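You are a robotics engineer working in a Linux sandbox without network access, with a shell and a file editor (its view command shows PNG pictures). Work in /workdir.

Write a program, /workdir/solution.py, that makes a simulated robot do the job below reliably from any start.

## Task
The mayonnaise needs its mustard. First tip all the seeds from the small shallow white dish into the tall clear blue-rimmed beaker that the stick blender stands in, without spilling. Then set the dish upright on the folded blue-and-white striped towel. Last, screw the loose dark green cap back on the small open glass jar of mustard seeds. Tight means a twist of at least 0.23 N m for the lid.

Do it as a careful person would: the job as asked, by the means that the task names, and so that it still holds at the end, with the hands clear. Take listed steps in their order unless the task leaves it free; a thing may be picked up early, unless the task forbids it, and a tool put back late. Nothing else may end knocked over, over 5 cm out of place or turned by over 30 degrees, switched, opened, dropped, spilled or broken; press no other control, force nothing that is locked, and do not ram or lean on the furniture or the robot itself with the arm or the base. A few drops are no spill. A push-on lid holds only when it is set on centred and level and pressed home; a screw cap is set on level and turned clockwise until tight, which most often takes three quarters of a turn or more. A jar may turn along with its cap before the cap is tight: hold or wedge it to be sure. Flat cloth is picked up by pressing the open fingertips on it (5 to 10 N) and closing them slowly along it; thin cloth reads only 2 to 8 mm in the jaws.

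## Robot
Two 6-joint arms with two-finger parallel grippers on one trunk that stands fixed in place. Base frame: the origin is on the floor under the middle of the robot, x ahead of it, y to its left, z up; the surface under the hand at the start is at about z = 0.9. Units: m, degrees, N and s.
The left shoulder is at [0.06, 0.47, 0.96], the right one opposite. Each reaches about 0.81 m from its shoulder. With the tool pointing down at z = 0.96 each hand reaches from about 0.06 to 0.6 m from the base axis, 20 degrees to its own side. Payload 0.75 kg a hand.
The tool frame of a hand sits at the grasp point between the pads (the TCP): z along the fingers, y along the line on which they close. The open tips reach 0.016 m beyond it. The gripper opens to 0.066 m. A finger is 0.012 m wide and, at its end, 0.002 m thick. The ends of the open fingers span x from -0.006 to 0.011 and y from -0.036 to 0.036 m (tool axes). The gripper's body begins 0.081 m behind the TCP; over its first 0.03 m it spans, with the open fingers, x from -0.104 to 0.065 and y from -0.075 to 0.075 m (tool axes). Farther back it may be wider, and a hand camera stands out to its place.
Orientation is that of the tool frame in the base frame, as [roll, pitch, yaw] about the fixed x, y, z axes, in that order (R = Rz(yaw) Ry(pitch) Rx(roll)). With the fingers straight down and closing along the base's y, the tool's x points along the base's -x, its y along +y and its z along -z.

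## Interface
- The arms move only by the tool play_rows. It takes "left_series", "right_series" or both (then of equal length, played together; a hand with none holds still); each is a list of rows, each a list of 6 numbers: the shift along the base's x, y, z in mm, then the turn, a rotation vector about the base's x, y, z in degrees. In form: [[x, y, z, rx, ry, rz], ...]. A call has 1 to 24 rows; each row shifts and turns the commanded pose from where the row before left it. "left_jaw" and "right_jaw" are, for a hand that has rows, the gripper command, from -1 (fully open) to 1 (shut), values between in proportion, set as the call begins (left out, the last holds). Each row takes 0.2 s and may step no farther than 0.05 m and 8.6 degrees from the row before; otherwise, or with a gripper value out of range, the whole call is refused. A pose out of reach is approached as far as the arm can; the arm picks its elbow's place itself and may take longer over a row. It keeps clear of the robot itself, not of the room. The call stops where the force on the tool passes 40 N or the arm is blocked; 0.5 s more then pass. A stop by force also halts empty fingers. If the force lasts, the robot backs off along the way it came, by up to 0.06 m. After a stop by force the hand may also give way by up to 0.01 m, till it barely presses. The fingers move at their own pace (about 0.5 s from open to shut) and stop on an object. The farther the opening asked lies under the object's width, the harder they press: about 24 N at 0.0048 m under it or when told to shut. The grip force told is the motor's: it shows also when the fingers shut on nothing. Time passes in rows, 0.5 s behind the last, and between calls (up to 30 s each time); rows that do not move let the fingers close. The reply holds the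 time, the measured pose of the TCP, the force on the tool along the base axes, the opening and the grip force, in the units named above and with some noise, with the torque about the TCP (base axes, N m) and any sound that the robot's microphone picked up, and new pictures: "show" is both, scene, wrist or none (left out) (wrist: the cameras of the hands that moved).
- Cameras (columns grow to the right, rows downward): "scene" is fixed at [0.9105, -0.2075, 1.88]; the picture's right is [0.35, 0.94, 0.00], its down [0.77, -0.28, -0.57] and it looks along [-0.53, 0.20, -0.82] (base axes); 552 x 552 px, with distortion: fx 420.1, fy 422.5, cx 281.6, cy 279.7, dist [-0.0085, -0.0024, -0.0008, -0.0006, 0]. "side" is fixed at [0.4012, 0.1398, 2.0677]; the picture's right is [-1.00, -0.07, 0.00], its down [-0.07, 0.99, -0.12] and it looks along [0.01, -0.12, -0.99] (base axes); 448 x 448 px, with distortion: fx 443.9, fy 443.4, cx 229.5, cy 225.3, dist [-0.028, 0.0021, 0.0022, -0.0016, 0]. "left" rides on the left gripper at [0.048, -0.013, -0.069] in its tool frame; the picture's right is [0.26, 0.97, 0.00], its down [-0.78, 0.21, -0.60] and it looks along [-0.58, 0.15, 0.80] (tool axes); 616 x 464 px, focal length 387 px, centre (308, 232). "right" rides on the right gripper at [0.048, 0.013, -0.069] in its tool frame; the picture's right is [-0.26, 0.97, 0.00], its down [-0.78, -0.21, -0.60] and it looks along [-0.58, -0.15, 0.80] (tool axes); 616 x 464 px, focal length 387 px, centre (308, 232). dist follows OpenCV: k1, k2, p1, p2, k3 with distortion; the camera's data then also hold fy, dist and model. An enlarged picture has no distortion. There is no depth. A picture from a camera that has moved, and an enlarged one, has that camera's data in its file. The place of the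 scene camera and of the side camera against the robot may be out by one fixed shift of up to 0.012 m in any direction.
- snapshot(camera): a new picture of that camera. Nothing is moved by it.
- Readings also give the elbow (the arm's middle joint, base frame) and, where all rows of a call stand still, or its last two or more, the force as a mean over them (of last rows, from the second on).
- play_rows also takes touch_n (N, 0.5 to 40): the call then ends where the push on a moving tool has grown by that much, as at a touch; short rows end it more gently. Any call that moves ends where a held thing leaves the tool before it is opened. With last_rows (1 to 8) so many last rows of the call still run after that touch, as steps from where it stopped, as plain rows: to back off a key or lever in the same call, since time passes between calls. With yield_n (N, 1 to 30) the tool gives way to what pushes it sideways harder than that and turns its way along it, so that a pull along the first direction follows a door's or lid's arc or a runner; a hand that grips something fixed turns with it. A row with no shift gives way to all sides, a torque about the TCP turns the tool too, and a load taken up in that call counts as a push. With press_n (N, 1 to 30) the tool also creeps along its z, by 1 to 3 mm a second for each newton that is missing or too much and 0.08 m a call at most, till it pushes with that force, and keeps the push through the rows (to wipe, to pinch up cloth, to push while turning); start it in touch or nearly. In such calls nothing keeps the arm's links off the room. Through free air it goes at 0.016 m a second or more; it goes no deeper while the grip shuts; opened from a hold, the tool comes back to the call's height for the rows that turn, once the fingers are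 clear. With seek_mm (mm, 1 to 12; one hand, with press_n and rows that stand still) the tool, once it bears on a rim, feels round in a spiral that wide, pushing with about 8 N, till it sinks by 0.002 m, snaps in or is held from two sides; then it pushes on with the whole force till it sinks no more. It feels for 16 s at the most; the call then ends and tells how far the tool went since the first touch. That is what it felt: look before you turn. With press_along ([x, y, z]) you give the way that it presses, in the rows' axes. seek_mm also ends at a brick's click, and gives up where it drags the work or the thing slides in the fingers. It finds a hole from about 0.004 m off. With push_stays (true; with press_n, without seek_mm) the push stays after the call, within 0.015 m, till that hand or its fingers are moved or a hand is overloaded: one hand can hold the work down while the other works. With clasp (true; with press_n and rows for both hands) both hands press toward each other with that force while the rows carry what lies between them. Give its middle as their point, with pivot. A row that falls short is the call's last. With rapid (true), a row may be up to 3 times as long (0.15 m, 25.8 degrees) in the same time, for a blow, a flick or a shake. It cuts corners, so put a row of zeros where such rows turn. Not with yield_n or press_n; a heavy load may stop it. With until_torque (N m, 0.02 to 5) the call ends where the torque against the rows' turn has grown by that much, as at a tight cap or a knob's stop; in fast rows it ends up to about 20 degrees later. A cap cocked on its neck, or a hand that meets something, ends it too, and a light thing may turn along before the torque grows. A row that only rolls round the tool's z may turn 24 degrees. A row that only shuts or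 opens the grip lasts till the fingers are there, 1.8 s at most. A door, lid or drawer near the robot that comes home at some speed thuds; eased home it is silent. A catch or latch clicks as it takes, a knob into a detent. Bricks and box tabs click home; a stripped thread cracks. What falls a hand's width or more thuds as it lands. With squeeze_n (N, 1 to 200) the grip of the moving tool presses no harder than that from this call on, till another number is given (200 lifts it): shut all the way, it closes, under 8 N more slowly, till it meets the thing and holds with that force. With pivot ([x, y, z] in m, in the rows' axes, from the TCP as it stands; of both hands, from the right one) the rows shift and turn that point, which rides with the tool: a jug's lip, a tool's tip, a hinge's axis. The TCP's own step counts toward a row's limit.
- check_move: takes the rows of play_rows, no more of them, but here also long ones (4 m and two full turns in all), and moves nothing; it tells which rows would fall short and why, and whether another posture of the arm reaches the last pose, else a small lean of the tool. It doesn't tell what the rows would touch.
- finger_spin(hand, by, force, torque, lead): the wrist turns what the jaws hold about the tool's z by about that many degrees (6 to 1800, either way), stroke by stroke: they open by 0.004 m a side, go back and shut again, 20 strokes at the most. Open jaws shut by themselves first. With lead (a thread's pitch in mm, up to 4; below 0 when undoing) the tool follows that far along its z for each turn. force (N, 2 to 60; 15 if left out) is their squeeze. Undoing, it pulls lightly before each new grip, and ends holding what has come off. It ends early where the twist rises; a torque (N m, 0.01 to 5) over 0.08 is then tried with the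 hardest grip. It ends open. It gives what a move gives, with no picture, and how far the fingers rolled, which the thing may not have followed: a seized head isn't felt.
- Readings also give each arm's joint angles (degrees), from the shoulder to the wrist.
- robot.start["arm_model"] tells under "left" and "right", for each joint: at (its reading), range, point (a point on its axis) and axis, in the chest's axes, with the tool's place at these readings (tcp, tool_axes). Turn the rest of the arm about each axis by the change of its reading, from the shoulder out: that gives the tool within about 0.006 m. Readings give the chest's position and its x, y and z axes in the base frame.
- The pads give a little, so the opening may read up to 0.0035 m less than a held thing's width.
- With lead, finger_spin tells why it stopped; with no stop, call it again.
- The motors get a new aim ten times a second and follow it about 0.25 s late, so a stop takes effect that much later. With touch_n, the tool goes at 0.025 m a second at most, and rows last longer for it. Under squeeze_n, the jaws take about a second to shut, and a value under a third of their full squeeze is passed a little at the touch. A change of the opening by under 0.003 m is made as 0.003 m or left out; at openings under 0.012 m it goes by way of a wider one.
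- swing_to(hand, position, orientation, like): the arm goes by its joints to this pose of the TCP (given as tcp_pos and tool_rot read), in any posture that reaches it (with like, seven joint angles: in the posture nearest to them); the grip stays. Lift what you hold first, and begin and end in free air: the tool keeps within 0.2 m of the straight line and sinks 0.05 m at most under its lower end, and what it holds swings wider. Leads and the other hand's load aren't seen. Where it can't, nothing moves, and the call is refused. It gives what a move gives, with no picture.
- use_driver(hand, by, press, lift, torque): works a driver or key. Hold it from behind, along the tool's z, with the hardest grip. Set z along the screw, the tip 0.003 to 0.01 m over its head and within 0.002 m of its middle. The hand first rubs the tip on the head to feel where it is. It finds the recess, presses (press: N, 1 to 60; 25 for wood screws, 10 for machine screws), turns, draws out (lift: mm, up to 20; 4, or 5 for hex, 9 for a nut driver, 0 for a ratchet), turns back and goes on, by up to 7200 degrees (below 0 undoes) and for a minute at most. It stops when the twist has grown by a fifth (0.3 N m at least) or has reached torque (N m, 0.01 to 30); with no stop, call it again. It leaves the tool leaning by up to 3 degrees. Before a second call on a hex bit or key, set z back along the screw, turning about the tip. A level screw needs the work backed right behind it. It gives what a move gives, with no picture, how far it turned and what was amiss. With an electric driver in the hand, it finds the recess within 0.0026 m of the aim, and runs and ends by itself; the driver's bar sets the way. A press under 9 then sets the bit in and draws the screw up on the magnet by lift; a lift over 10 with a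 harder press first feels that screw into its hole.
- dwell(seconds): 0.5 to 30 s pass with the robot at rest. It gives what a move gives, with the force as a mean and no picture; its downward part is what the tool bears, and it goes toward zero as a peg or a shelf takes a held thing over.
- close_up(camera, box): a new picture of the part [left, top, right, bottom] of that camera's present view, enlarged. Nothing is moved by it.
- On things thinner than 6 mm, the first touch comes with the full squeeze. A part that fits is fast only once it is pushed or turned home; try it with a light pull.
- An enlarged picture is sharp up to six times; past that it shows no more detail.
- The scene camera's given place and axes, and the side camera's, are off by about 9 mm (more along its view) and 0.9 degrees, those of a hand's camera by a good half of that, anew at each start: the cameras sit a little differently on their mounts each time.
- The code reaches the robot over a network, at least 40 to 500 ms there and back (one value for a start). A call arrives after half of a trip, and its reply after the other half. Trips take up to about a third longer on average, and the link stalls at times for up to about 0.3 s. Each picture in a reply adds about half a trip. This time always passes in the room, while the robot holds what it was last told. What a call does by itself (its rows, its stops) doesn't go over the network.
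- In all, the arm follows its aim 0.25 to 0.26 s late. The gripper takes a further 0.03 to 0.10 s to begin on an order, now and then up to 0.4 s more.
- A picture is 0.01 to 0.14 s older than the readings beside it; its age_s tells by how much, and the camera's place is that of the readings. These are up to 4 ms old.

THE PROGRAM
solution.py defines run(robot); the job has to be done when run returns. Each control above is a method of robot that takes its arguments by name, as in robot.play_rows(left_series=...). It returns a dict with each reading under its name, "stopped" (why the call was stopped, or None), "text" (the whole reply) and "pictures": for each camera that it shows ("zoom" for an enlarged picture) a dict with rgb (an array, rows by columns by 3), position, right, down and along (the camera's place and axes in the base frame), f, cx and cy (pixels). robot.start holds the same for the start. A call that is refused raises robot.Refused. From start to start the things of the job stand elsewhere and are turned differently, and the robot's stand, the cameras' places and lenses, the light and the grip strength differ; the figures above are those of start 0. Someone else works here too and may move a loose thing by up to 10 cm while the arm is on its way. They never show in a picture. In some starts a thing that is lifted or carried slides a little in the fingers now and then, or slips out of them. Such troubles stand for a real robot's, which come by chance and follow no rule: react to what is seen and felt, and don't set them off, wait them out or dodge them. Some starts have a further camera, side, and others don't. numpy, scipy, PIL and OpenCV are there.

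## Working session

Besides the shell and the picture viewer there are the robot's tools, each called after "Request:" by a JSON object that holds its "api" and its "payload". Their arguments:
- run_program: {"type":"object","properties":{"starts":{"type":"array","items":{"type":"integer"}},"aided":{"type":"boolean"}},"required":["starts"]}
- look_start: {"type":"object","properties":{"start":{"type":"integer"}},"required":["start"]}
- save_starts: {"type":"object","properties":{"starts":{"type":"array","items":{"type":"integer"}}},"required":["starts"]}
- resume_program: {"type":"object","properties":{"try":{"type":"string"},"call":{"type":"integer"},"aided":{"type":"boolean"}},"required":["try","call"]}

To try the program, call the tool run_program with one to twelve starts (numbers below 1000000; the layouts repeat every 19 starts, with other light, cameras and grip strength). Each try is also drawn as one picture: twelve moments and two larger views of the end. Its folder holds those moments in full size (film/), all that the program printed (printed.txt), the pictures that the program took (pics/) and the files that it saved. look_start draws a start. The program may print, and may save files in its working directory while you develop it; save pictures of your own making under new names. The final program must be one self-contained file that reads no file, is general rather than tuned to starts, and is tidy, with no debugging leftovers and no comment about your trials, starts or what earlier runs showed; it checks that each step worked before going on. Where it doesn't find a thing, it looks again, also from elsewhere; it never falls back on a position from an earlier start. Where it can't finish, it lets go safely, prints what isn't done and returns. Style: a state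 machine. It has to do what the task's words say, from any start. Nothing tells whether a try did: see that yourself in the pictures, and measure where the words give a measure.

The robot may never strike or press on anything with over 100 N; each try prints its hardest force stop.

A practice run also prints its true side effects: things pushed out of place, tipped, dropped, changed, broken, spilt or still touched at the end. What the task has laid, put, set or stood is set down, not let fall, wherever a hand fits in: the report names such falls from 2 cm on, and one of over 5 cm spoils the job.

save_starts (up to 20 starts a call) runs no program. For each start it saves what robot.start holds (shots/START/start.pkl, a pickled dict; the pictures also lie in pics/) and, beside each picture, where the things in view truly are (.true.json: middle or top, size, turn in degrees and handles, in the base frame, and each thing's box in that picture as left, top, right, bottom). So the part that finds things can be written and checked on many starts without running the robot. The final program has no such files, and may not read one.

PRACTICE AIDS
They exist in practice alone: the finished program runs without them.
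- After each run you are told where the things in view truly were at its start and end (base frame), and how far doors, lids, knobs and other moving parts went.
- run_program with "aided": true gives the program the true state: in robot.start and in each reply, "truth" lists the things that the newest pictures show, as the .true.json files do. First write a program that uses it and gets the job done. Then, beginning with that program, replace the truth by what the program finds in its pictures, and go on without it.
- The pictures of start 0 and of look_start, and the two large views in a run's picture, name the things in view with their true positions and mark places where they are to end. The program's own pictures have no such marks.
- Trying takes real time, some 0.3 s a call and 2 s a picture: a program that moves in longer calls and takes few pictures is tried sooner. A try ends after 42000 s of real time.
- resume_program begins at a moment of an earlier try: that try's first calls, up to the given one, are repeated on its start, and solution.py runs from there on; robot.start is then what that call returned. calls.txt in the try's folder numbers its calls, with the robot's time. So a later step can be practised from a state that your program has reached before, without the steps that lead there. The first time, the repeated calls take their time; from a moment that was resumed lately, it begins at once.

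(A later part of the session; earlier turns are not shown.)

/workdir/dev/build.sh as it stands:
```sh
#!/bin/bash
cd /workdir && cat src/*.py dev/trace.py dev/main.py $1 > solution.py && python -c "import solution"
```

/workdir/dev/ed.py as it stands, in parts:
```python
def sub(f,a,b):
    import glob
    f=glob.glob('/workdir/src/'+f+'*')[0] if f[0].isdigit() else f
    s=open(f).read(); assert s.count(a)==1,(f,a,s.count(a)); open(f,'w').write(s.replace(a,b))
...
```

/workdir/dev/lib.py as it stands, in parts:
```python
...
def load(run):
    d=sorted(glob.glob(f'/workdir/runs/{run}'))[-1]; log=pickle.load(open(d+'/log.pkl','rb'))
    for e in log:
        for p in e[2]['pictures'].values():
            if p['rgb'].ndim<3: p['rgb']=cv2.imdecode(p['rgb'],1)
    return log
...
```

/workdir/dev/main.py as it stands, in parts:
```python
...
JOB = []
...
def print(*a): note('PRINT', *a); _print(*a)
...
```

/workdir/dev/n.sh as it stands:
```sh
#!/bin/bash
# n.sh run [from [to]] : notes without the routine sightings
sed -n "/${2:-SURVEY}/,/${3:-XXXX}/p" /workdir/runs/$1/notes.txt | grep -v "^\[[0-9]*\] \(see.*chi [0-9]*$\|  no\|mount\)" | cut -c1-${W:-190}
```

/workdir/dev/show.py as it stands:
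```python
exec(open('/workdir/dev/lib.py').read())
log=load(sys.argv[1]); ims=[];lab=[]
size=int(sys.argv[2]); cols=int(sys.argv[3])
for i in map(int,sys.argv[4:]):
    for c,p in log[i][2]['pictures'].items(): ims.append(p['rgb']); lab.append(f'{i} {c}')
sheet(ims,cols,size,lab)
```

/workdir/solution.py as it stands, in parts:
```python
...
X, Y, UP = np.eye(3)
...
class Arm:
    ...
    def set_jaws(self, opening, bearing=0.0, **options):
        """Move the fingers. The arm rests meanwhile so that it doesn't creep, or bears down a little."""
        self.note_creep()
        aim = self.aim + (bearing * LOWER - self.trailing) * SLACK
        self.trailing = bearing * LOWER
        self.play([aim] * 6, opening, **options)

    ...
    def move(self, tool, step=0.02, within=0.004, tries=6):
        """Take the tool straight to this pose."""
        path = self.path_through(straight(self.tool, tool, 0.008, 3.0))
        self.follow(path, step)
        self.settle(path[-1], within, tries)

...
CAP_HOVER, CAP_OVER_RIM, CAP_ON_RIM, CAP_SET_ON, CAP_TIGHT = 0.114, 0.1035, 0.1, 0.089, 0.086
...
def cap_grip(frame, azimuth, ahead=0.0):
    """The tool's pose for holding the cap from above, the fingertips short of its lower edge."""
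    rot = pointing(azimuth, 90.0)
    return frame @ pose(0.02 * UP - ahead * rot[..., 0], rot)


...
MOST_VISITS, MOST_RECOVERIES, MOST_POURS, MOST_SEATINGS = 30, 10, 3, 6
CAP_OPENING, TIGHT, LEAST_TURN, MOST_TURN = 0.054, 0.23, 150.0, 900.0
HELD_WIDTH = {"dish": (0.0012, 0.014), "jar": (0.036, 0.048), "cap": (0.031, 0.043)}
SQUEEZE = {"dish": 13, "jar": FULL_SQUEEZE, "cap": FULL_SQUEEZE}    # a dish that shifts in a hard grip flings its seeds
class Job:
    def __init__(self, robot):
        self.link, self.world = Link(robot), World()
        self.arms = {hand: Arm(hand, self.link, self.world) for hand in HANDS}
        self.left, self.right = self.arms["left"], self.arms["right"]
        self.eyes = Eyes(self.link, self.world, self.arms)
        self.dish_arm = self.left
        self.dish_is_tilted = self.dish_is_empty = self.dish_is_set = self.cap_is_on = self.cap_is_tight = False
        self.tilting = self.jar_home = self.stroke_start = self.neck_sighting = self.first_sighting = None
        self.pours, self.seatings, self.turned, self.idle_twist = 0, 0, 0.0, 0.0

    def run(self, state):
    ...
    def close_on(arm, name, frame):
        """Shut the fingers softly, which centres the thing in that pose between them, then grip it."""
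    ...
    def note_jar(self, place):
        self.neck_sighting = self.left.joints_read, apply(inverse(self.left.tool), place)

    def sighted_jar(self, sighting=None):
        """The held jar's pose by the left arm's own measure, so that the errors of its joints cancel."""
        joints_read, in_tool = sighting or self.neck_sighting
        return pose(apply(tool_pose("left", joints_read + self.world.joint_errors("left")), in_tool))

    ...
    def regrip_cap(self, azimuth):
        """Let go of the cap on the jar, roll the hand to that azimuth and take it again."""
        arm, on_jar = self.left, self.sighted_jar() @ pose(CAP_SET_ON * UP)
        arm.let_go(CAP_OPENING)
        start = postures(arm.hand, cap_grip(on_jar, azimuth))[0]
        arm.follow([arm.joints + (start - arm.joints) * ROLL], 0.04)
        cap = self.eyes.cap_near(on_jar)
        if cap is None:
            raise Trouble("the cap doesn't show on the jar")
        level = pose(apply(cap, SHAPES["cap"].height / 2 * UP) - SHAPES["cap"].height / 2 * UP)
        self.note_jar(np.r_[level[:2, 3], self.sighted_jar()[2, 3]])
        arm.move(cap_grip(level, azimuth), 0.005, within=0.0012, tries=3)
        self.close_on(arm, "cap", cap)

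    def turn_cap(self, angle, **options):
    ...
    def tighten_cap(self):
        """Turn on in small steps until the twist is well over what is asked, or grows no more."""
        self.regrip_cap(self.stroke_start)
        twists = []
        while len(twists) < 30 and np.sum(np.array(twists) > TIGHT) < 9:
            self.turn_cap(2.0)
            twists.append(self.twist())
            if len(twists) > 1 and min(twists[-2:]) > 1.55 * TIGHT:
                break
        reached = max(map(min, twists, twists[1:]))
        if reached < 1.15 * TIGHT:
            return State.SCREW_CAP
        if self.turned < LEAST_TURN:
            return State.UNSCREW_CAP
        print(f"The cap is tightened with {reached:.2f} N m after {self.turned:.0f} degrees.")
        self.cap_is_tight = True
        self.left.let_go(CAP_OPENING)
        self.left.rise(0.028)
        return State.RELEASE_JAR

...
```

```bash
cd /workdir; cat src/70_eyes.py
```

```text
# --------------------------------------------------------------------------------------
# Looking
# --------------------------------------------------------------------------------------

LEAST_COLOUR = {"dish": 0.3, "jar": 0.25, "cap": 0.5, "beaker": 0.15, "towel": 0.0}
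LEAST_MATCH = {"dish": 0.85, "jar": 0.7, "cap": 0.8, "beaker": 0.65, "towel": 0.8}
PLAY = {"dish": (0.002, 3.0), "cap": (0.001, 1.5)}    # how far a held thing may sit and lean toward a finger


class Eyes:
    def __init__(self, link, world, arms):
        self.link, self.world, self.arms = link, world, arms
        views = {camera: View(picture, camera) for camera, picture in link.readings["pictures"].items()}
        self.fixed = {camera: views[camera] for camera in ("scene", "side") if camera in views}
        self.nominal = {hand: inverse(arms[hand].tool_read) @ views[hand].given for hand in HANDS}
        world.front = max(counter_front(view) for view in self.fixed.values())

    def calibrate(self, arm):
        shots = []
        for opening in (0.05, FULL_OPENING):
            arm.set_jaws(opening, show="wrist")
            shots.append((View(self.link.readings["pictures"][arm.hand]), arm.width))
        mount, share = camera_mount(arm.hand, self.nominal[arm.hand], shots)
        self.world.mount[arm.hand] = mount
        return share

    def view(self, camera, box=None, hide_arms=True):
        """A new picture, with the camera where it truly is and the robot masked out."""
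        if box is None:
            view = View(self.link.call("snapshot", camera=camera)["pictures"][camera], camera)
        else:
            view = View(self.link.call("close_up", camera=camera, box=box)["pictures"]["zoom"], camera)
        if camera in HANDS:
            tool_read = view.given @ inverse(self.nominal[camera])
            view.joints_read = joints_near(camera, self.arms[camera].joints_read, tool_read)
            self.world.change_posture(camera, view.joints_read)
        view.frame = self.world.camera_frame(view)
        for hand, arm in self.arms.items():
            if hand == camera:
                hide_fingers(view, hand, self.tool_of(view), arm.width)
            elif hide_arms:
                view.hide_balls(arm.balls())
        return view

    def tool_of(self, view):
        return view.frame @ inverse(self.world.mount[view.camera])

    def enlarged(self, camera, point, radius):
        """The part of a fixed camera's view round that point; None if it lies outside."""
        whole = self.fixed[camera]
        whole.frame = self.world.camera_frame(whole)
        middle = whole.project(point)
        if np.any(middle < 5) or np.any(middle > whole.size - 5):
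            return None
        half = int(np.clip(radius * whole.scale_at(point), whole.size[0] / 12, whole.size[1] / 3))
        middle = np.clip(middle.astype(int), half, whole.size - half)
        return self.view(camera, np.r_[middle - half, middle + half].tolist())

    def sighted(self, name, view, guess, doubt):
        """Whether the view shows the thing standing near the guess. The world learns from it."""
        world, known = self.world, name in self.world.frames
        if name == "towel":
            fit = towel_fit(view, guess)
        else:
            fit = fitted(view, SHAPES[name], pose([*guess[:2], world.counter_z + world.support(name, guess)]), doubt)
        if known and norm(fit.place - world.place(name)) < (doubt + 0.003 if view.camera in HANDS else 0.015):
            alike = fit.match > 0.6 and fit.shown > 0.3
        else:
            coloured = known and name == "dish" or colour_share(view, name, fit.frame) >= LEAST_COLOUR[name]
            alike = fit.match > LEAST_MATCH[name] - 0.08 * known and fit.shown > 0.5 and coloured
        if not alike:
            return False
        moved = not known or world.seems_moved(name, view, fit)
        if moved and known and view.camera in HANDS:
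            # The arm may err instead; a fixed camera can tell.
            moved = not self.spot(name)
        if not world.take_in(name, view, fit, moved):
            return False
        if name == "beaker":
            world.lean_votes += blender_votes(view, world.place(name), world.leans)
        return True

    def guesses(self, name, view):
        """Where to look for the thing: where it was last, then where its colours or its outline show."""
        places = likely_places(view, name, self.world.counter_z, 5)
        if name not in self.world.frames:
            return places
        last = self.world.place(name)
        if name == "dish" and view.camera in self.fixed:
            places.insert(0, foot_at_height(view, fitted(view, SHAPES[name], pose(last), 0.12, 1.0), 0.02, last[2]))
        farthest = 0.6 if name == "cap" else 0.2
        return [last] + [place for place in places if 0.015 < norm(place - last) < farthest]

    def spot(self, name, cameras=1):
        """Look for the thing with the fixed cameras, until so many of them have seen it."""
        seen = 0
        for camera in self.fixed:
            whole = self.view(camera)
            for guess in self.guesses(name, whole)[:1 if seen else None]:
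                radius, height = FOOTPRINT[name]
                view = whole if name == "towel" else self.enlarged(camera, guess + 0.7 * height * UP, 0.06 + radius)
                if view is not None and self.sighted(name, view, guess, 0.035):
                    seen += 1
                    break
            if seen == cameras:
                break
        return seen > 0

    def glance(self, arm, name, doubt=0.025):
        """Look for the thing with the hand's camera, from where the hand is."""
        view = self.view(arm.hand)
        if arm.load is not None and arm.load.name != name:
            view.hide_hull(SHAPES[arm.load.name].body(self.tool_of(view) @ arm.load.frame))
        return any(self.sighted(name, view, guess, doubt) for guess in self.guesses(name, view))

    def load_seen(self, arm):
        """Find anew how the held thing sits in the fingers, if it shows there."""
        view, name = self.view(arm.hand, hide_arms=False), arm.load.name
        tool = self.tool_of(view)
        taken, pinch = tool @ arm.load.taken, tool @ pose(FINGERTIP)
        fit = fitted_in_hand(view, SHAPES[name], taken, pinch, *PLAY[name])
        frame = fit.frame if fit.match > 0.4 and fit.shown > 0.1 else tool @ arm.load.frame
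        if name == "dish":
            # The dish may also have tipped. If it has prised the fingers apart, it has tipped far.
            for tipping in (5, 62, 45) if arm.width > WALL_WIDTH[1] else (5,):
                guess = turned_about(taken @ pose(-0.003 * UP), pinch[:3, 3], turn(tipping * taken[:3, 1]))
                other = fitted(view, SHAPES[name], guess, 0.012, 8.0)
                if other.match > max(fit.match + 0.05, 0.66):
                    fit, frame = other, other.frame
            if arm.width > WALL_WIDTH[1] and tilt_of(inverse(taken) @ frame) < MOST_TIPPING:
                frame = guess
        arm.load = arm.load._replace(frame=inverse(tool) @ frame)

    def seeds_left(self, arm):
        view = self.view(arm.hand, hide_arms=False)
        return seed_count(view, self.tool_of(view) @ arm.load.frame)

    def jar_in_hand(self):
        """Find anew how the jar sits in the right hand; the view that shows it, None if it isn't clear."""
        view, arm = self.view("right", hide_arms=False), self.arms["right"]
        tool = self.tool_of(view)
        fit = best_of(fitted(view, SHAPES["jar"], tool @ guess, doubt, 3.0)
                      for guess, doubt in ((arm.load.frame, 0.006), (arm.load.taken, 0.006), (arm.load.taken, 0.014)))
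        if fit.match < 0.6:
            return None
        arm.load = arm.load._replace(frame=inverse(tool) @ fit.frame)
        return view

    def cap_beside_neck(self, height):
        """How far the cap, at that height on the held jar, is off its neck; None if the right hand can't see."""
        view = self.jar_in_hand()
        if view is None:
            return None
        jar = self.tool_of(view) @ self.arms["right"].load.frame
        view.hide_hull(apply(jar, SHAPES["jar"].parts[1][0]), 3)
        offset, clearness = mouth_offset(view, apply(jar, height * UP))
        return offset if clearness > 0.34 + 20 * norm(offset) and np.abs(offset).max() < 0.0065 else None

    def cap_near(self, guess):
        """The cap's pose close to the guess, seen from the left hand; None if it doesn't show there."""
        view = self.view("left", hide_arms=False)
        fit = best_of(fitted(view, SHAPES["cap"], guess, 0.01, lean) for lean in (3.5, 8.0))
        return fit.frame if fit.match > 0.6 and colour_share(view, "cap", fit.frame) > 0.4 else None

    def jar_below(self, views):
        """Where the jar stands, by its neck in these views from above; None if that doesn't show clearly."""
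        fits = {view: fitted(view, SHAPES["jar"], self.world.frames["jar"], 0.012, 0.2) for view in views}
        fits = {view: fit for view, fit in fits.items() if fit.match > 0.6 and fit.shown > 0.3}
        if not fits:
            return None
        z = self.world.counter_z
        z = np.clip(np.median([fit.place[2] for fit in fits.values()]), z - 0.0025, z + 0.0005)
        places = {fit: foot_at_height(view, fit, 0.09, z) for view, fit in fits.items()}
        best = places[best_of(places)]
        return np.median([place for place in places.values() if norm(place - best) < 0.002], axis=0)
```

```bash
cd /workdir; python dev/show.py 029_start53 460 3 150 154 157 169 179 187
```

```text
(no output)
```

View /workdir/dev/m.png

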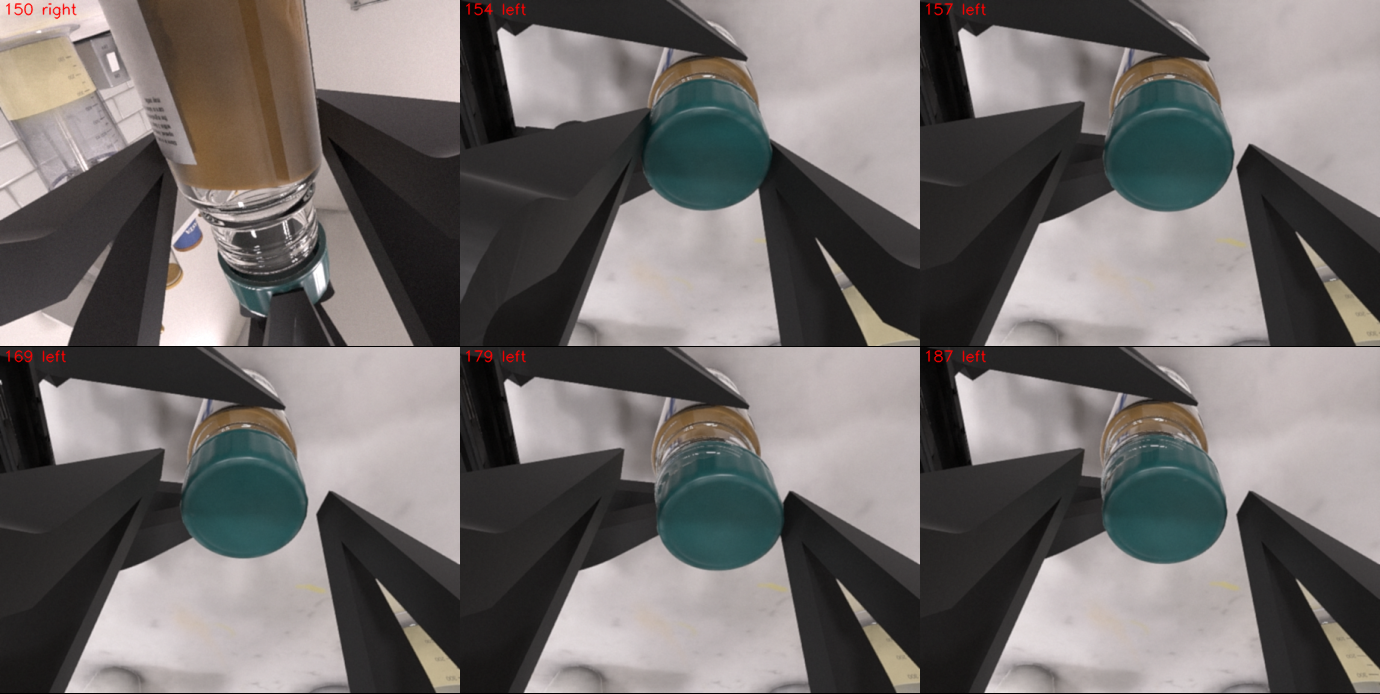

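```bash
cd /workdir; cat src/65_arm.py
```

```text
# --------------------------------------------------------------------------------------
# Moving an arm. Paths are planned in the joints, so that their friction can be made up for.
# --------------------------------------------------------------------------------------

SLACK = np.array([0.12, 0.82, 0.30, 0.10, 0.13, 0.08])    # how far a joint trails its aim
JITTER = np.array([0.07, 0.09, 0.12, 0.2, 0.15, 0.25])    # errors too small to be corrected
MOST_LAG = np.array([6.0, 10, 12, 25, 12, 25])
MOST_PUSH = 0.02    # how far the aim may get ahead of a hand that is held back
FULL_SQUEEZE = 200


class Trouble(Exception):
    """A step did not go as planned."""


class HeldBack(Trouble):
    """A hand has met something on its way."""


class Link:
    """The robot with its latest readings."""

    def __init__(self, robot):
        self.robot, self.readings = robot, robot.start

    def call(self, control, **arguments):
        try:
            reply = getattr(self.robot, control)(**arguments)
        except self.robot.Refused as refusal:
            raise Trouble(f"{control} was refused: {refusal}") from refusal
        if "left_tcp_pos" in reply:
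            self.readings = reply
        return reply


def joints_near(hand, q, tool):
    """The posture close to q that puts the tool exactly there."""
    weights = np.array([1000, 1000, 1000, 3, 3, 3.0])
    slopes = tool_slopes(hand, q) * weights[:, None]
    miss = change_between(tool_pose(hand, q), tool) * weights
    return q + np.linalg.solve(slopes.T @ slopes + 0.3 * np.eye(6), slopes.T @ miss)


def drawn_up(tool, distance):
    """The pose that far upward along the faces of the fingers."""
    return shifted(tool, distance * unit(UP - tool[2, 1] * tool[:3, 1]))


def paced(hand, path, step):
    """The path in even rows of at most that length, with shorter ones at both ends."""
    tools = tool_pose(hand, path)
    changes = np.array([change_between(a, b) for a, b in zip(tools, tools[1:])])
    rows = np.max([norm(changes[:, :3]), norm(changes[:, 3:]) / 200, np.abs(np.diff(path, axis=0)).max(1) / 270],
                  axis=0) / step
    along = np.r_[0, np.cumsum(rows + 1e-9)]
    shares = np.r_[0, 0.4, np.ones(int(along[-1] + 0.2)), 0.4].cumsum()
    return np.column_stack([np.interp(shares / shares[-1] * along[-1], along, joint) for joint in path.T])


class Arm:
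    def __init__(self, hand, link, world):
        self.hand, self.link, self.world = hand, link, world
        self.aim = self.rest = self.arrived = self.joints_read
        self.trailing = np.zeros(6)
        self.load = None

    def reading(self, name):
        return np.array(self.link.readings[f"{self.hand}_{name}"])

    @property
    def tool_read(self):
        return pose(self.reading("tcp_pos"), Rotation.from_euler("xyz", self.reading("tool_rot"), True).as_matrix())

    @property
    def joints_read(self):
        rough = np.delete(self.reading("joint angles"), 2) * JOINT_SENSE[self.hand]
        return joints_near(self.hand, rough, self.tool_read)

    @property
    def joints(self):
        return self.joints_read + self.world.joint_errors(self.hand)

    @property
    def tool(self):
        return tool_pose(self.hand, self.joints)

    @property
    def width(self):
        return float(self.reading("width"))

    @property
    def held(self):
        return self.tool @ self.load.frame

    def holding_at(self, place):
        """The tool's pose that has the load upright at this place."""
        return upright(self.held, place) @ inverse(self.load.frame)

    def balls(self, load=None):
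        return arm_balls(self.hand, self.joints, hand_balls(self.hand, self.width, load))

    def take(self, name, in_hand):
        self.load = Load(name, in_hand, in_hand)

    def let_go(self, opening):
        self.set_jaws(opening, squeeze_n=FULL_SQUEEZE)
        self.load = None

    def play(self, aims, opening=None, **options):
        """Send the joints' aim through these postures, one to a row; why that was stopped, if it was."""
        tools = tool_pose(self.hand, np.array([self.aim, *aims]))
        rows = [(change_between(a, b) * [1000, 1000, 1000, 1, 1, 1]).round(4).tolist() for a, b in zip(tools, tools[1:])]
        if opening is not None:
            options[f"{self.hand}_jaw"] = float(np.clip(1 - 2 * opening / FULL_OPENING, -1, 1))
        reply = self.link.call("play_rows", **{f"{self.hand}_series": rows}, **options)
        self.aim = aims[-1]
        self.check_arrival(reply)
        return reply["stopped"]

    def check_arrival(self, reply):
        """Where the arm was stopped or fell short, its aim is where it stands; only a stop on torque is wanted."""
        astray = "out of reach" in reply["text"] or np.any(np.abs(self.aim - self.joints_read) > MOST_LAG)
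        if reply["stopped"] or astray:
            self.aim, self.arrived, self.trailing = self.joints_read, self.joints_read, np.zeros(6)
            if "torque grew" not in str(reply["stopped"]):
                raise Trouble(f"the {self.hand} arm didn't get there: {reply['stopped'] or 'it fell short'}")

    def note_creep(self):
        """A standing joint creeps toward its aim, and then trails it by less."""
        self.trailing = np.clip(self.trailing - (self.joints_read - self.arrived) / SLACK, -1, 1)
        self.arrived = self.joints_read

    def set_jaws(self, opening, bearing=0.0, **options):
        """Move the fingers. The arm rests meanwhile so that it doesn't creep, or bears down a little."""
        self.note_creep()
        aim = self.aim + (bearing * LOWER - self.trailing) * SLACK
        self.trailing = bearing * LOWER
        self.play([aim] * 6, opening, **options)

    def follow(self, path, step=0.03, pause=2, **options):
        """Go through these postures; whether a stop on torque has ended the move."""
        self.note_creep()
        aims = [self.aim]
        for move in np.diff(paced(self.hand, np.vstack([self.joints, path]), step), axis=0):
            taken_up = (np.sign(move) - self.trailing) * ramp(np.abs(move), 0.01, 0.03)
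            self.trailing = self.trailing + taken_up
            ends = np.array([aims[-1], aims[-1] + move + taken_up * SLACK])
            row = change_between(*tool_pose(self.hand, ends))
            aims += list(np.linspace(*ends, int(max(norm(row[:3]) / 0.045, norm(row[3:]) / 8.2)) + 2)[1:])
        aims += [aims[-1]] * pause
        for first in range(1, len(aims) - pause, 24):
            if self.play(aims[first:first + 24], **options):
                return True
        self.arrived = self.joints_read
        return False

    def swing(self, q):
        """Go to the posture by the robot's own joint move."""
        aim, trailing = q - self.world.joint_errors(self.hand), np.sign(q - self.joints)
        tool = tool_pose(self.hand, aim)
        reply = self.link.call("swing_to", hand=self.hand, position=tool[:3, 3].tolist(),
                               orientation=Rotation.from_matrix(tool[:3, :3]).as_euler("xyz", True).tolist(),
                               like=np.insert(aim * JOINT_SENSE[self.hand], 2, 0).tolist())
        self.aim, self.arrived, self.trailing = aim, self.joints_read, trailing
        self.check_arrival(reply)

    def settle(self, q, within, tries=6):
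        """Creep up on the posture until the tool is that close to its place. Ease off if it doesn't get on."""
        lag = self.aim - self.trailing * SLACK - self.joints_read
        for _ in range(tries):
            miss = change_between(self.tool, tool_pose(self.hand, q))
            if norm(miss[:3]) < within and norm(miss[3:]) < 500 * within:
                return
            self.follow([np.where(np.abs(q - self.joints) > JITTER, q, self.joints)], 0.01, pause=3)
            eased = self.joints_read + self.trailing * SLACK + lag
            if norm(change_between(*tool_pose(self.hand, np.array([eased, self.aim])))[:3]) > MOST_PUSH:
                self.play(np.linspace(self.aim, eased, 6))
                raise HeldBack(f"something is in the way of the {self.hand} hand")

    def path_through(self, tools):
        path = joint_path(self.hand, self.joints, tools)
        if path is None:
            raise Trouble(f"the {self.hand} arm can't reach that far")
        return path

    def move(self, tool, step=0.02, within=0.004, tries=6):
        """Take the tool straight to this pose."""
        path = self.path_through(straight(self.tool, tool, 0.008, 3.0))
        self.follow(path, step)
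        self.settle(path[-1], within, tries)

    def rise(self, height, step=0.012):
        self.move(drawn_up(self.tool, height), step, tries=0)

    def stir(self, radius):
        """Take the hanging tool once round a small circle, by the waist and the wrist so that it keeps bearing down."""
        joints = np.eye(6)[[0, 4]]
        circle = np.vstack([radius * heading(np.arange(0, 361, 30)), np.zeros(3)])
        turns = np.linalg.solve(tool_slopes(self.hand, self.joints)[:2] @ joints.T, circle[:, :2].T)
        self.follow(self.joints + turns.T @ joints, radius / 2)

    def travel(self, room, q, within=0.004):
        """Take the arm through free air to this posture. Rows can't steer a straight wrist, so it swings past that."""
        path = room.route(self.joints, q)
        if path is None:
            raise Trouble(f"the {self.hand} arm has no free way")
        straight_wrist = np.flatnonzero(np.abs(path[:-1, 4]) < STRAIGHT_WRIST)
        if len(straight_wrist):
            self.follow(path[:straight_wrist[0] + 1])
            path = path[straight_wrist[-1] + 1:]
            self.swing(path[0])
        self.follow(path)
        self.settle(q, within)
```

```bash
cd /workdir; cat > dev/strokes.py <<'E'
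# per run: height change of the hand in each stroke, cap sightings
import glob,sys,re,pickle,numpy as np
for d in sorted(sum([glob.glob('/workdir/runs/'+g) for g in sys.argv[1:]],[])):
    try: notes=open(d+'/notes.txt').read()
    except Exception: continue
    s=re.findall(r'\[(\d+)\] on jar m(\S+) s\S+ \[([^\]]*)\] tilt (\S+) turned (\S+)',notes)
    if not s: continue
    log=pickle.load(open(d+'/log.pkl','rb')); out=[]
    idx=[int(x[0]) for x in s]+[len(log)]
    for k,(i,m,p,t,tu) in enumerate(s):
        p=np.array(p.split(),float); dz=''
        for j in range(idx[k],idx[k+1]):
            if log[j][1].get('until_torque'):
                e=j+1 if log[j+1][1].get('until_torque') else j
                dz='dz%+.1f w%.1f'%(1000*(log[e][2]['left_tcp_pos'][2]-log[j-3][2]['left_tcp_pos'][2]),1000*log[j][2]['left_width']); break
        out.append('%.1f/%.1f@%s %s'%(np.hypot(*p[:2]),p[2],tu,dz))
    print(d[-11:],' | '.join(out))
E
python dev/strokes.py '02[1-9]*' '01[5-9]*' '020*' 2>&1 | tail -70
```

```text
/016_start0 1.3/88.2@0 dz-3.0 w37.8 | 1.9/86.9@120 dz-1.3 w37.5 | 2.7/85.6@239 dz-2.0 w38.1 | 2.8/85.5@252 
/016_start9 0.1/90.5@0 dz+2.1 w37.6 | 2.5/89.2@119 dz-2.5 w37.2 | 4.0/88.1@239 dz-1.6 w38.1 | 4.8/88.0@266 
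/017_start0 0.7/89.7@0 dz-1.7 w37.5 | 3.2/89.0@120 dz-1.5 w38.1 | 2.6/87.0@240 dz+1.7 w38.1 | 0.5/86.9@251 
/017_start3 0.9/88.8@0 dz-1.7 w37.7 | 0.5/87.3@120 dz-0.9 w38.2 | 3.9/86.2@199 
/017_start4 0.8/88.5@0 dz+1.5 w38.0 | 1.3/87.7@120 dz+0.6 w37.7 | 0.2/86.0@240 dz+0.1 w37.6 | 0.4/85.8@273 
/017_start9 0.6/90.3@0 dz+1.3 w38.1 | 2.0/88.9@119 dz+0.1 w37.2 | 0.5/88.2@238 dz+0.0 w37.9 | 1.2/87.7@268 
018_start11 0.2/89.6@0 dz+0.3 w37.4 | 0.7/88.5@119 dz+0.4 w37.8 | 1.4/87.1@239 dz-0.4 w38.0 | 0.5/86.8@252 
018_start14 0.3/88.4@0 dz-0.3 w38.1 | 0.2/87.2@120 dz-0.1 w37.4 | 0.4/85.8@240 dz-0.3 w37.7 | 0.3/85.8@250 
018_start15 0.4/89.1@0 dz-0.3 w37.9 | 1.5/87.9@120 dz+0.9 w37.2 | 0.6/86.2@240 dz+0.9 w37.9 | 0.7/86.6@256 
018_start16 0.2/90.0@0 dz-1.0 w37.8 | 6.4/81.4@115  | 2.7/89.7@-5  | 2.1/90.1@0 dz-1.3 w38.3 | 1.0/88.6@120 dz-1.0 w37.5 | 2.8/88.1@240 dz+0.3 w38.1 | 1.2/88.0@253 
018_start17 0.8/89.1@0 dz+0.4 w38.0 | 2.5/88.0@120 dz+1.6 w37.3 | 0.6/86.6@240 dz+0.0 w37.7 | 0.5/86.5@251 
018_start18 0.4/90.0@0 dz+1.1 w37.3 | 1.7/89.6@120 dz+2.6 w37.8 | 0.7/89.3@239 dz+0.1 w38.1 | 0.1/87.6@250 
/018_start6 0.4/90.0@0 dz+0.5 w37.2 | 0.6/89.1@119 dz+0.3 w37.5 | 0.6/87.8@239 dz-0.1 w38.1 | 0.4/87.2@250 
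/018_start8 0.2/88.5@0 dz+0.4 w37.3 | 0.6/87.8@120 dz+0.4 w38.1 | 1.1/87.7@124  | 1.5/88.6@4  | 0.9/88.6@0 dz+0.9 w38.1 | 4.2/87.5@120 dz-0.1 w37.6 | 4.5/87.7@121  | 3.5/88.5@1  | 0.1/89.2@1 dz-0.7 w37.9 | 0.6/87.7@121 dz-1.8 w38.1 | 1.7/86.4@242 dz-0.1 w37.4 | 2.1/85.8@271 
021_start39 0.8/88.8@0 dz+2.7 w37.2 | 0.5/88.6@120 dz+0.4 w37.8 | 0.4/86.5@239 dz-0.4 w37.8 | 1.0/86.6@267 
021_start41 5.7/88.7@0  | 0.2/89.2@0 dz+1.6 w38.1 | 5.1/87.6@120  | 0.1/88.8@120 dz+1.7 w38.1 | 1.4/87.2@240 dz+0.0 w39.2 | 0.9/87.1@245 
021_start43 0.1/91.2@0 dz-1.6 w38.4 | 1.7/90.0@120 dz+1.2 w37.5 | 0.7/88.5@240 dz+0.6 w37.8 | 1.4/88.3@249 
021_start45 0.6/89.6@0 dz+0.1 w38.0 | 1.0/88.6@120 dz-1.1 w37.4 | 1.4/87.3@241 dz-0.2 w37.4 | 0.9/87.0@271 
021_start46 0.9/88.5@0 dz-1.4 w37.3 | 1.1/87.4@119 dz+1.0 w37.6 | 0.5/85.8@239 dz+0.0 w37.6 | 0.2/85.8@252 
021_start47 0.1/88.9@0 dz-0.3 w37.4 | 2.6/87.7@120 dz+0.7 w38.1 | 0.3/86.4@240 dz-0.4 w37.7 | 0.0/86.1@255 
021_start48 0.2/88.2@0 dz-1.3 w37.4 | 0.4/86.9@120 dz-1.1 w37.4 | 3.1/85.6@240 dz+0.2 w38.1 | 0.7/85.5@255 
022_start40 0.3/88.5@0 dz+0.4 w37.1 | 1.7/87.1@120 dz+2.1 w37.8 | 0.2/85.6@239 dz+0.1 w37.8 | 0.7/85.6@265 
022_start41 0.4/88.4@0 dz+5.5 w38.1 | 0.2/88.5@120 dz+0.1 w37.4 | 0.3/87.3@241 dz+0.2 w38.1 | 0.5/87.0@246 
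022_start42 0.0/89.6@0 dz+0.5 w38.2 | 0.7/88.8@120 dz+2.4 w37.8 | 0.6/87.1@240 dz+0.5 w37.6 | 0.4/87.1@251 
022_start44 1.7/90.2@0 dz-1.1 w37.2 | 1.3/88.8@120 dz-2.5 w37.2 | 1.2/87.5@240 dz+0.7 w38.0 | 2.0/87.2@255 
024_start16 0.6/89.1@0 dz+0.2 w37.5 | 0.6/87.9@120 dz+0.4 w38.1 | 0.6/86.8@240 dz+1.0 w38.1 | 0.3/86.6@252 
024_start39 1.0/88.3@0 dz+0.4 w37.2 | 1.4/87.4@120 dz-0.7 w37.8 | 2.2/86.2@239 dz-2.3 w37.5 | 0.1/85.7@268 
024_start40 0.2/89.3@0 dz-1.1 w37.8 | 1.0/88.3@120 dz-0.9 w37.4 | 0.5/87.2@240 dz-0.1 w37.4 | 0.7/86.5@272 
024_start41 0.4/89.0@0 dz+1.4 w37.8 | 0.8/88.3@121 dz+0.8 w37.4 | 0.7/87.0@241 dz-0.2 w38.1 | 0.3/86.2@311 
024_start46 0.7/89.5@0 dz+1.1 w37.6 | 0.5/88.2@119 dz+1.0 w37.3 | 1.5/87.0@239 dz-1.0 w38.0 | 1.0/87.0@252 
029_start49 0.4/88.2@0 dz-0.1 w37.1 | 0.6/87.0@120 dz+1.4 w37.8 | 0.5/85.8@240 dz+0.1 w38.1 | 0.9/85.8@253 
029_start50 0.3/88.5@0 dz-1.0 w37.1 | 0.8/87.4@120 dz-1.5 w37.7 | 2.1/85.8@239 dz-1.0 w37.7 | 2.1/85.7@251 
029_start51 2.8/89.1@0 dz+0.0 w38.1 | 2.1/88.3@120 dz-0.2 w37.7 | 1.8/86.6@240 dz+0.3 w37.7 | 1.2/86.2@265 
029_start52 0.7/89.7@0 dz+0.4 w37.6 | 1.0/88.3@119 dz+1.0 w37.2 | 0.3/86.9@239 dz+0.1 w38.0 | 0.5/86.7@250 
029_start53 0.2/88.5@0 dz+5.0 w38.1 | 0.6/88.4@120 dz+4.7 w37.2 | 4.7/91.5@240 dz+0.7 w39.2 | 0.7/91.8@242 
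029_start54 0.2/89.1@0 dz-1.8 w37.2 | 2.2/87.6@120 dz+1.1 w37.9 | 0.9/86.3@241 dz+0.4 w38.2 | 0.4/86.4@251 
029_start55 0.2/88.6@0 dz+0.0 w38.0 | 2.5/87.6@120 dz+1.0 w37.2 | 0.2/86.3@241 dz-0.1 w37.6 | 0.4/86.2@253 
029_start56 0.6/88.6@0 dz-0.3 w37.9 | 0.6/87.0@120 dz-0.2 w37.4 | 0.3/85.5@239 dz+0.1 w37.6 | 0.6/85.5@252 
029_start57 0.2/89.2@0 dz+0.5 w38.0 | 1.1/88.0@120 dz+1.5 w37.7 | 0.0/86.8@240 dz-0.1 w37.5 | 0.2/86.5@266 
029_start58 0.6/88.7@0 dz-1.8 w38.0 | 1.0/87.4@120 dz+1.5 w37.9 | 0.4/86.0@240 dz+0.1 w38.2 | 0.5/85.9@251 
```

```bash
cd /workdir; grep -n "LOWER\b" src/*.py | head; grep -n "CAP_SET_ON\b" src/*.py | head -3; cat dev/ed.py; cat dev/main.py | head -120; cat dev/resume.py
```

```text
src/15_kinematics.py:14:LOWER, ROLL = np.eye(6)[[1, 5]]
src/60_room.py:79:            over = [start - rise * LOWER, goal - fall * LOWER]
src/65_arm.py:136:        aim = self.aim + (bearing * LOWER - self.trailing) * SLACK
src/65_arm.py:137:        self.trailing = bearing * LOWER
src/80_job.py:370:        arm.travel(self.room(arm), q - 4 * LOWER)
src/75_plans.py:10:CAP_HOVER, CAP_OVER_RIM, CAP_ON_RIM, CAP_SET_ON, CAP_TIGHT = 0.114, 0.1035, 0.1, 0.089, 0.086
src/80_job.py:420:        cap = self.eyes.cap_near(self.world.frames["jar"] @ pose(CAP_SET_ON * UP))
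src/80_job.py:423:            self.note_jar(cap[:3, 3] - CAP_SET_ON * UP)
def sub(f,a,b):
    import glob
    f=glob.glob('/workdir/src/'+f+'*')[0] if f[0].isdigit() else f
    s=open(f).read(); assert s.count(a)==1,(f,a,s.count(a)); open(f,'w').write(s.replace(a,b))
def redef(f,name,new):
    """replace a def (method or function) by new text"""
    import glob,re
    f=glob.glob('/workdir/src/'+f+'*')[0]; L=open(f).read().split('\n')
    i=[k for k,l in enumerate(L) if re.match(r'\s*def '+name+r'\(',l)]; assert len(i)==1,(name,i); i=i[0]
    ind=len(L[i])-len(L[i].lstrip()); j=i+1
    while j<len(L) and (not L[j].strip() or len(L[j])-len(L[j].lstrip())>ind): j+=1
    while not L[j-1].strip(): j-=1
    new=new.strip('\n').split('\n') if new.strip() else []
    if not new:
        while not L[i-1].strip(): i-=1
    open(f,'w').write('\n'.join(L[:i]+new+L[j:]))

def _fmt(n):
    t = TRUE.get(n)
    return f"{t['centre']} yaw {t['yaw']:.0f} tilt {t.get('tilt')}" if t else ''
def _wrap(cls, name, before=None, after=None):
    f = getattr(cls, name)
    def g(self, *a, **k):
        if before: before(self, *a, **k)
        r = f(self, *a, **k)
        if after: after(self, r, *a, **k)
        return r
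    setattr(cls, name, g)
for _s in State:
    if hasattr(Job, _s.name.lower()): _wrap(Job, _s.name.lower(), lambda self, _n=_s.name: (note('=====', _n, 't', self.link.readings['clock']), _checkpoint(self, _n)))
FITS = []
CHECK = {}
def _checkpoint(job, name):
    d = dict(state=name, world=job.world.__dict__, true=TRUE, readings={k: v for k, v in job.link.readings.items() if k not in ('pictures', 'truth')},
             arms={h: {k: (tuple(v) if isinstance(v, tuple) else v) for k, v in a.__dict__.items() if k not in ('link', 'world')} for h, a in job.arms.items()},
             job={k: v for k, v in job.__dict__.items() if not isinstance(v, (Link, World, Arm, Eyes)) and k != 'arms'}, dish_arm=job.dish_arm.hand,
             eyes={k: v for k, v in job.eyes.__dict__.items() if k not in ('link', 'world', 'arms', 'fixed')}, cams=list(job.eyes.fixed))
    CHECK[len(LOG) - 1] = pickle.dumps(d)
def _restore(robot, blob):
    d = pickle.loads(blob)
    class R:
        Refused = robot.Refused
        def __getattr__(s, k): return getattr(robot, k)
    r = R(); r.start = dict(d['readings'], pictures={c: robot.snapshot(camera=c)['pictures'][c] for c in d['cams'] + ['left']})
    r.start['pictures']['right'] = r.start['pictures']['left']
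    job = Job(r); job.world.__dict__.update(d['world']); job.__dict__.update(d['job']); job.eyes.__dict__.update(d['eyes']); TRUE.update(d['true'])
    for h, a in job.arms.items():
        a.__dict__.update(d['arms'][h]); a.load = a.load and Load(*a.load)
    job.dish_arm = job.arms[d['dish_arm']]; job.first = State[d['state']]
    note('RESUMED; extra calls', len(d['cams']) + 1)
    return job
BLOB = None
_fitted, _towel_fit = fitted, towel_fit
def fitted(view, shape, guess, *a):
    f = _fitted(view, shape, guess, *a); FITS.append(f)
    LOG[-1][3].setdefault('fits', []).append(([n for n, s in SHAPES.items() if s is shape][0], view.frame.copy(), guess, a, f.frame, f.match, f.shown)); LOG[-1][3]['free'] = cv2.imencode('.png', (view.free * 255).astype(np.uint8))[1]
    return f
_fih = fitted_in_hand
def fitted_in_hand(view, shape, guess, *a):
    f = _fih(view, shape, guess, *a); FITS.append(f)
    LOG[-1][3].setdefault('fits', []).append(([n for n, s in SHAPES.items() if s is shape][0], view.frame.copy(), guess, a, f.frame, f.match, f.shown)); LOG[-1][3]['free'] = cv2.imencode('.png', (view.free * 255).astype(np.uint8))[1]
    return f
def towel_fit(view, guess):
    f = _towel_fit(view, guess); FITS.append(f); return f
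_STACK = []; _CHI = [0]
def _t_before(self, name, view, fit, moved):
    _CHI[0] = f"chi {self._surprise(self._loosened(name) if moved else self.doubt, *self._sighting(name, view, fit)):.0f}" + (' MOVED' if moved and name in self.frames else '')
_wrap(World, 'take_in', _t_before)
def _s_after(self, r, name, view, guess, doubt):
    f = FITS[_STACK.pop()]; t = TRUE.get(name)
    p = self.world.place(name) if r else f.place
    note('see' if r else '  no', name, view.camera, f'm{f.match:.2f} s{f.shown:.2f} c{colour_share(view, name, f.frame):.2f}', ((p[:2] - t['centre'][:2]) * 1e3).round(1) if t else p.round(3), _CHI[0]); _CHI[0] = ''
_wrap(Eyes, 'sighted', lambda *a: _STACK.append(len(FITS)), _s_after)
def _l_after(self, r, arm, view=None):
    f = FITS[-1]; n = arm.load.name; w = arm.tool @ arm.load.frame
    note('held', n, f'm{f.match:.2f} s{f.shown:.2f} w{arm.width*1e3:.1f} F{arm.reading("grip_force"):.0f}', f'tip {tipping_of(arm.load):.0f}' if n == 'dish' else (arm.load.frame[:3, 3] * 1e3).round(1), apply(w, SHAPES[n].height / 2 * UP).round(3), f'tilt {angle_between(w[:3, 2], UP):.0f} |', _fmt(n))
_wrap(Eyes, 'load_seen', None, _l_after)
def _rel():
    c, j = TRUE.get('cap'), TRUE.get('jar')
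    return f"| true {((np.array(c['centre']) - j['centre']) * 1e3).round() + [0, 0, 41]} tilt {c.get('tilt')} rel yaw {wrapped(c['yaw'] - j['yaw']):.0f} jar yaw {j['yaw']:.0f} tilt {j.get('tilt')} z {j['centre'][2]}" if c and j else ''
JOB = []
_wrap(Job, '__init__', lambda self, r: JOB.append(self))
def _c_after(self, r, guess):
    f = max(FITS[-2:], key=lambda f: f.match)
    note('on jar' if r is not None else 'not on jar', f'm{f.match:.2f} s{f.shown:.2f}', ((f.place - guess[:3, 3] + CAP_SET_ON * UP) * 1e3).round(1), f'tilt {angle_between(f.axis, UP):.1f} turned {JOB[-1].turned:.0f}', _rel())
_wrap(Eyes, 'cap_near', None, _c_after)
_mo = mouth_offset
def mouth_offset(view, point):
    r = _mo(view, point); f = FITS[-1]
    LOG[-1][3]['mouth'] = dict(point=point, r=r, true=pickle.dumps(TRUE), left=inverse(JOB[-1].sighted_jar()) @ JOB[-1].left.held, cap=JOB[-1].left.held)
    note('mouth', (r[0][:2] * 1e3).round(1), f'clear {r[1]:.2f} jar m{f.match:.2f} s{f.shown:.2f}', np.degrees(f.axis[:2]).round(1), f'z {f.place[2]:.4f}'); return r
def _b_after(self, r, *a, **k):
    NOTES.pop(); f = FITS[-1]; note('cap at', (r * 1e3).round(1), f'm{f.match:.2f} tilt {tilt_of(self.left.held):.0f} in hand', (self.left.load.frame[:3, 3] * 1e3).round(1), _rel())
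_wrap(Job, 'cap_over_jar', None, _b_after)
_wrap(Arm, 'stir', lambda self, r: note('stir', r * 1e3))
def _tw(self, r):
    c, j = TRUE.get('cap'), TRUE.get('jar'); t = f' {r:.2f}' + (f"({wrapped(c['yaw'] - j['yaw']):.0f},{j['yaw']:.0f})" if c and j else '')
    if ' twist ' in NOTES[-1]: NOTES[-1] += t
    else: note('twist' + t)
_wrap(Job, 'twist', None, _tw)
def _sl(self, r, arm):
    note('seeds left', r); LOG[-1][3]['seeds'] = dict(cam=inverse(arm.load.frame) @ self.world.mount[arm.hand], tool=inverse(arm.load.frame), width=arm.width)
_wrap(Eyes, 'seeds_left', None, _sl)
_wrap(Eyes, 'calibrate', None, lambda self, r, arm: note('mount', arm.hand, r))
_LAG = []
def _st_after(self, r, *a, **k):
    d = norm(change_between(*tool_pose(self.hand, np.array([self.joints_read + self.trailing * SLACK + _LAG[-1], self.aim])))[:3])
    if d > 0.009: note('windup', self.hand, round(d * 1e3))
_wrap(Arm, 'settle', lambda self, *a, **k: _LAG.append(self.aim - self.trailing * SLACK - self.joints_read), _st_after)
_wrap(Job, 'line_up', lambda self, arm, name, *a: note('line up', name))
def _jb(self, r, views):
    note('neck', r, f'counter {self.world.counter_z:.4f}', *[f'm{f.match:.2f} s{f.shown:.2f} {((f.place - r) * 1e3).round(1) if r is not None else f.place}' for f in FITS[-3:]])
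_wrap(Eyes, 'jar_below', None, _jb)
def _jh(self, r):
    a = self.arms['right']; f = best_of(FITS[-3:]); FITS.append(f)
    if not JOB[-1].left.load: note('jar in hand', f'm{f.match:.2f}', ((apply(a.load.frame, .064 * UP) - apply(a.load.taken, .064 * UP)) * 1e3).round(1))
_wrap(Eyes, 'jar_in_hand', None, _jh)
_print = print
def print(*a): note('PRINT', *a); _print(*a)
_run = run
def run(robot):
    try: (lambda j: j.run(j.__dict__.pop('first')))(_restore(robot, BLOB)) if BLOB else _run(robot)
    except Exception: note(traceback.format_exc()); _print('CRASH')
    try:
        e = JOB[-1].eyes
        for c in e.fixed: e.enlarged(c, e.world.place('beaker') + .03 * UP, .13)
        e.enlarged('scene', np.array([.47, .08, .92]), .25)
    except Exception: note(traceback.format_exc())
    note('END', *[f'\n   {n} {_fmt(n)}' for n in THINGS if n in TRUE])
    finish(); pickle.dump(CHECK, open('check.pkl', 'wb'))
import sys,pickle,glob,base64,zlib
d=sorted(glob.glob('/workdir/runs/'+sys.argv[1]))[-1]; C=pickle.load(open(d+'/check.pkl','rb'))
ks=[k for k,b in C.items() if pickle.loads(b)['state']==sys.argv[2]]; k=ks[int(sys.argv[3]) if len(sys.argv)>3 else 0]
open('/workdir/solution.py','a').write(f"\nimport base64,zlib\nBLOB=zlib.decompress(base64.b64decode({base64.b64encode(zlib.compress(C[k]))!r}))\n"); print(d.split('/')[-1],'call',k,'of',ks)
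```

```bash
cd /workdir; python - <<'E'
exec(open('dev/ed.py').read())
sub('80','''        self.pours, self.seatings, self.turned, self.idle_twist = 0, 0, 0.0, 0.0
''','''        self.pours = self.seatings = 0
        self.turned = self.sunk = self.idle_twist = 0.0
''')
sub('80','''CAP_OPENING, TIGHT, LEAST_TURN, MOST_TURN = 0.054, 0.23, 150.0, 900.0
''','''CAP_OPENING, TIGHT = 0.054, 0.23
LEAST_TURN, MOST_TURN, LEAST_SINKING = 150.0, 900.0, 0.0006    # of a cap that follows its thread until it is tight
''')
sub('80','''        self.note_jar(np.r_[level[:2, 3], self.sighted_jar()[2, 3]])
        arm.move(cap_grip(level, azimuth), 0.005, within=0.0012, tries=3)
        self.close_on(arm, "cap", cap)
''','''        self.sunk = self.sunk + on_jar[2, 3] - level[2, 3] if self.turned else 0.0
        self.note_jar(level[:3, 3] - CAP_SET_ON * UP)
        arm.move(cap_grip(level, azimuth), 0.005, within=0.0012, tries=3)
        self.close_on(arm, "cap", cap)
        arm.set_jaws(0, bearing=1.0)
''')
sub('80','''roll the hand to that azimuth and take it again."""''','''roll the hand to that azimuth, take the cap again and bear down on it."""''')
sub('80','''        if self.turned < LEAST_TURN:
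''','''        if self.turned < LEAST_TURN or self.sunk < LEAST_SINKING:
''')
s=open('dev/main.py').read()
s=s.replace("turned {JOB[-1].turned:.0f}'","turned {JOB[-1].turned:.0f} sunk {JOB[-1].sunk*1e3:.1f}'")
open('dev/main.py','w').write(s)
E
dev/build.sh; python dev/resume.py 029_start53 TIGHTEN_CAP; python -c "import ast;ast.parse(open('/workdir/solution.py').read());print('ok')"
```

```text
029_start53 call 184 of [184]
ok
```

Request:
{"api": "resume_program", "payload": {"try": "029_start53", "call": 184, "aided": true}}

```text
start 53: the program ran to its end; ended at 959 s after 488 calls; force stops 0; side effects: mustard seed jar tipped; mustard seed jar was pushed out of place; picture: runs/030_start53/film.png
truly, at the start (base frame, m): dish of mustard seeds middle [0.452, 0.158, 0.915], turned -171.0 degrees; blending beaker middle [0.643, 0.278, 0.977], turned -90.0 degrees; folded tea towel middle [0.341, -0.114, 0.908], turned -62.0 degrees; mustard seed jar middle [0.357, 0.16, 0.95], turned 128.0 degrees; lid middle [0.42, 0.25, 0.909], turned -90.0 degrees; top drawer middle [0.479, 0.365, 0.78], slid to 0.0 (shut 0.0, open 0.475); blender turbo key middle [0.695, 0.296, 1.203], slid to -0.0 (shut 0.0, open 0.002); blender shaft middle [0.67, 0.287, 1.0], turned -70.0 degrees; blender on key middle [0.701, 0.298, 1.227], slid to -0.0 (shut 0.0, open 0.002); stick blender middle [0.719, 0.304, 1.171], turned -70.0 degrees; pestle middle [0.63, -0.62, 0.919], turned -10.0 degrees
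truly, at the end (base frame, m): dish of mustard seeds middle [0.334, -0.109, 0.932], turned -143.0 degrees; blending beaker middle [0.643, 0.278, 0.977], turned -90.0 degrees; folded tea towel middle [0.341, -0.114, 0.908], turned -62.0 degrees; mustard seed jar middle [0.368, 0.153, 0.921], turned -29.0 degrees; lid middle [0.394, 0.199, 0.926], turned -29.0 degrees; blender turbo key middle [0.695, 0.296, 1.203], slid to -0.0 (shut 0.0, open 0.002); top drawer middle [0.479, 0.365, 0.78], slid to 0.0 (shut 0.0, open 0.475); blender on key middle [0.701, 0.298, 1.227], slid to -0.0 (shut 0.0, open 0.002)
truly, parts that move: top drawer slides from 0 (shut) to 475 (open) mm: 0 at the start, 0 to 0 on the way, 0 at the end; blender turbo key slides from 0 (shut) to 2 (open) mm: -0 at the start, -0 to -0 on the way, -0 at the end; blender on key slides from 0 (shut) to 2 (open) mm: -0 at the start, -0 to -0 on the way, -0 at the end; speed dial turns from 0 (shut) to 160 (open) degrees: 0 at the start, 0 to 0 on the way, 0 at the end; socket switch turns from -9 (shut) to 9 (open) degrees: 9 at the start, 9 to 9 on the way, 9 at the end; second drawer slides from 0 (shut) to 475 (open) mm: 0 at the start, 0 to 0 on the way, 0 at the end; double base unit drawer slides from 0 (shut) to 475 (open) mm: 0 at the start, 0 to 0 on the way, 0 at the end; third drawer slides from 0 (shut) to 475 (open) mm: 0 at the start, 0 to 0 on the way, 0 at the end
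UNSCREW_CAP: the cap doesn't show on the jar
HOLD_JAR: the right hand gets no good look at the jar
HOLD_JAR: the right hand gets no good look at the jar
HOLD_JAR: the jar isn't where the right hand was to take it
HOLD_JAR: the right hand gets no good look at the jar
HOLD_JAR: the right hand gets no good look at the jar
SIGHT_NECK: the left hand has no room over the jar
SIGHT_NECK: the left hand has no room over the jar
UNSCREW_CAP: the cap doesn't show on the jar
SIGHT_NECK: the left hand has no room over the jar
SIGHT_NECK: the left hand has no room over the jar
Done: tipping all the seeds into the beaker.
Done: setting the dish on the towel.
Not done: screwing the cap tight.
```

```bash
cd /workdir; dev/n.sh 030_start53 | head -75 | cut -c1-210
```

```text
(no output)
```

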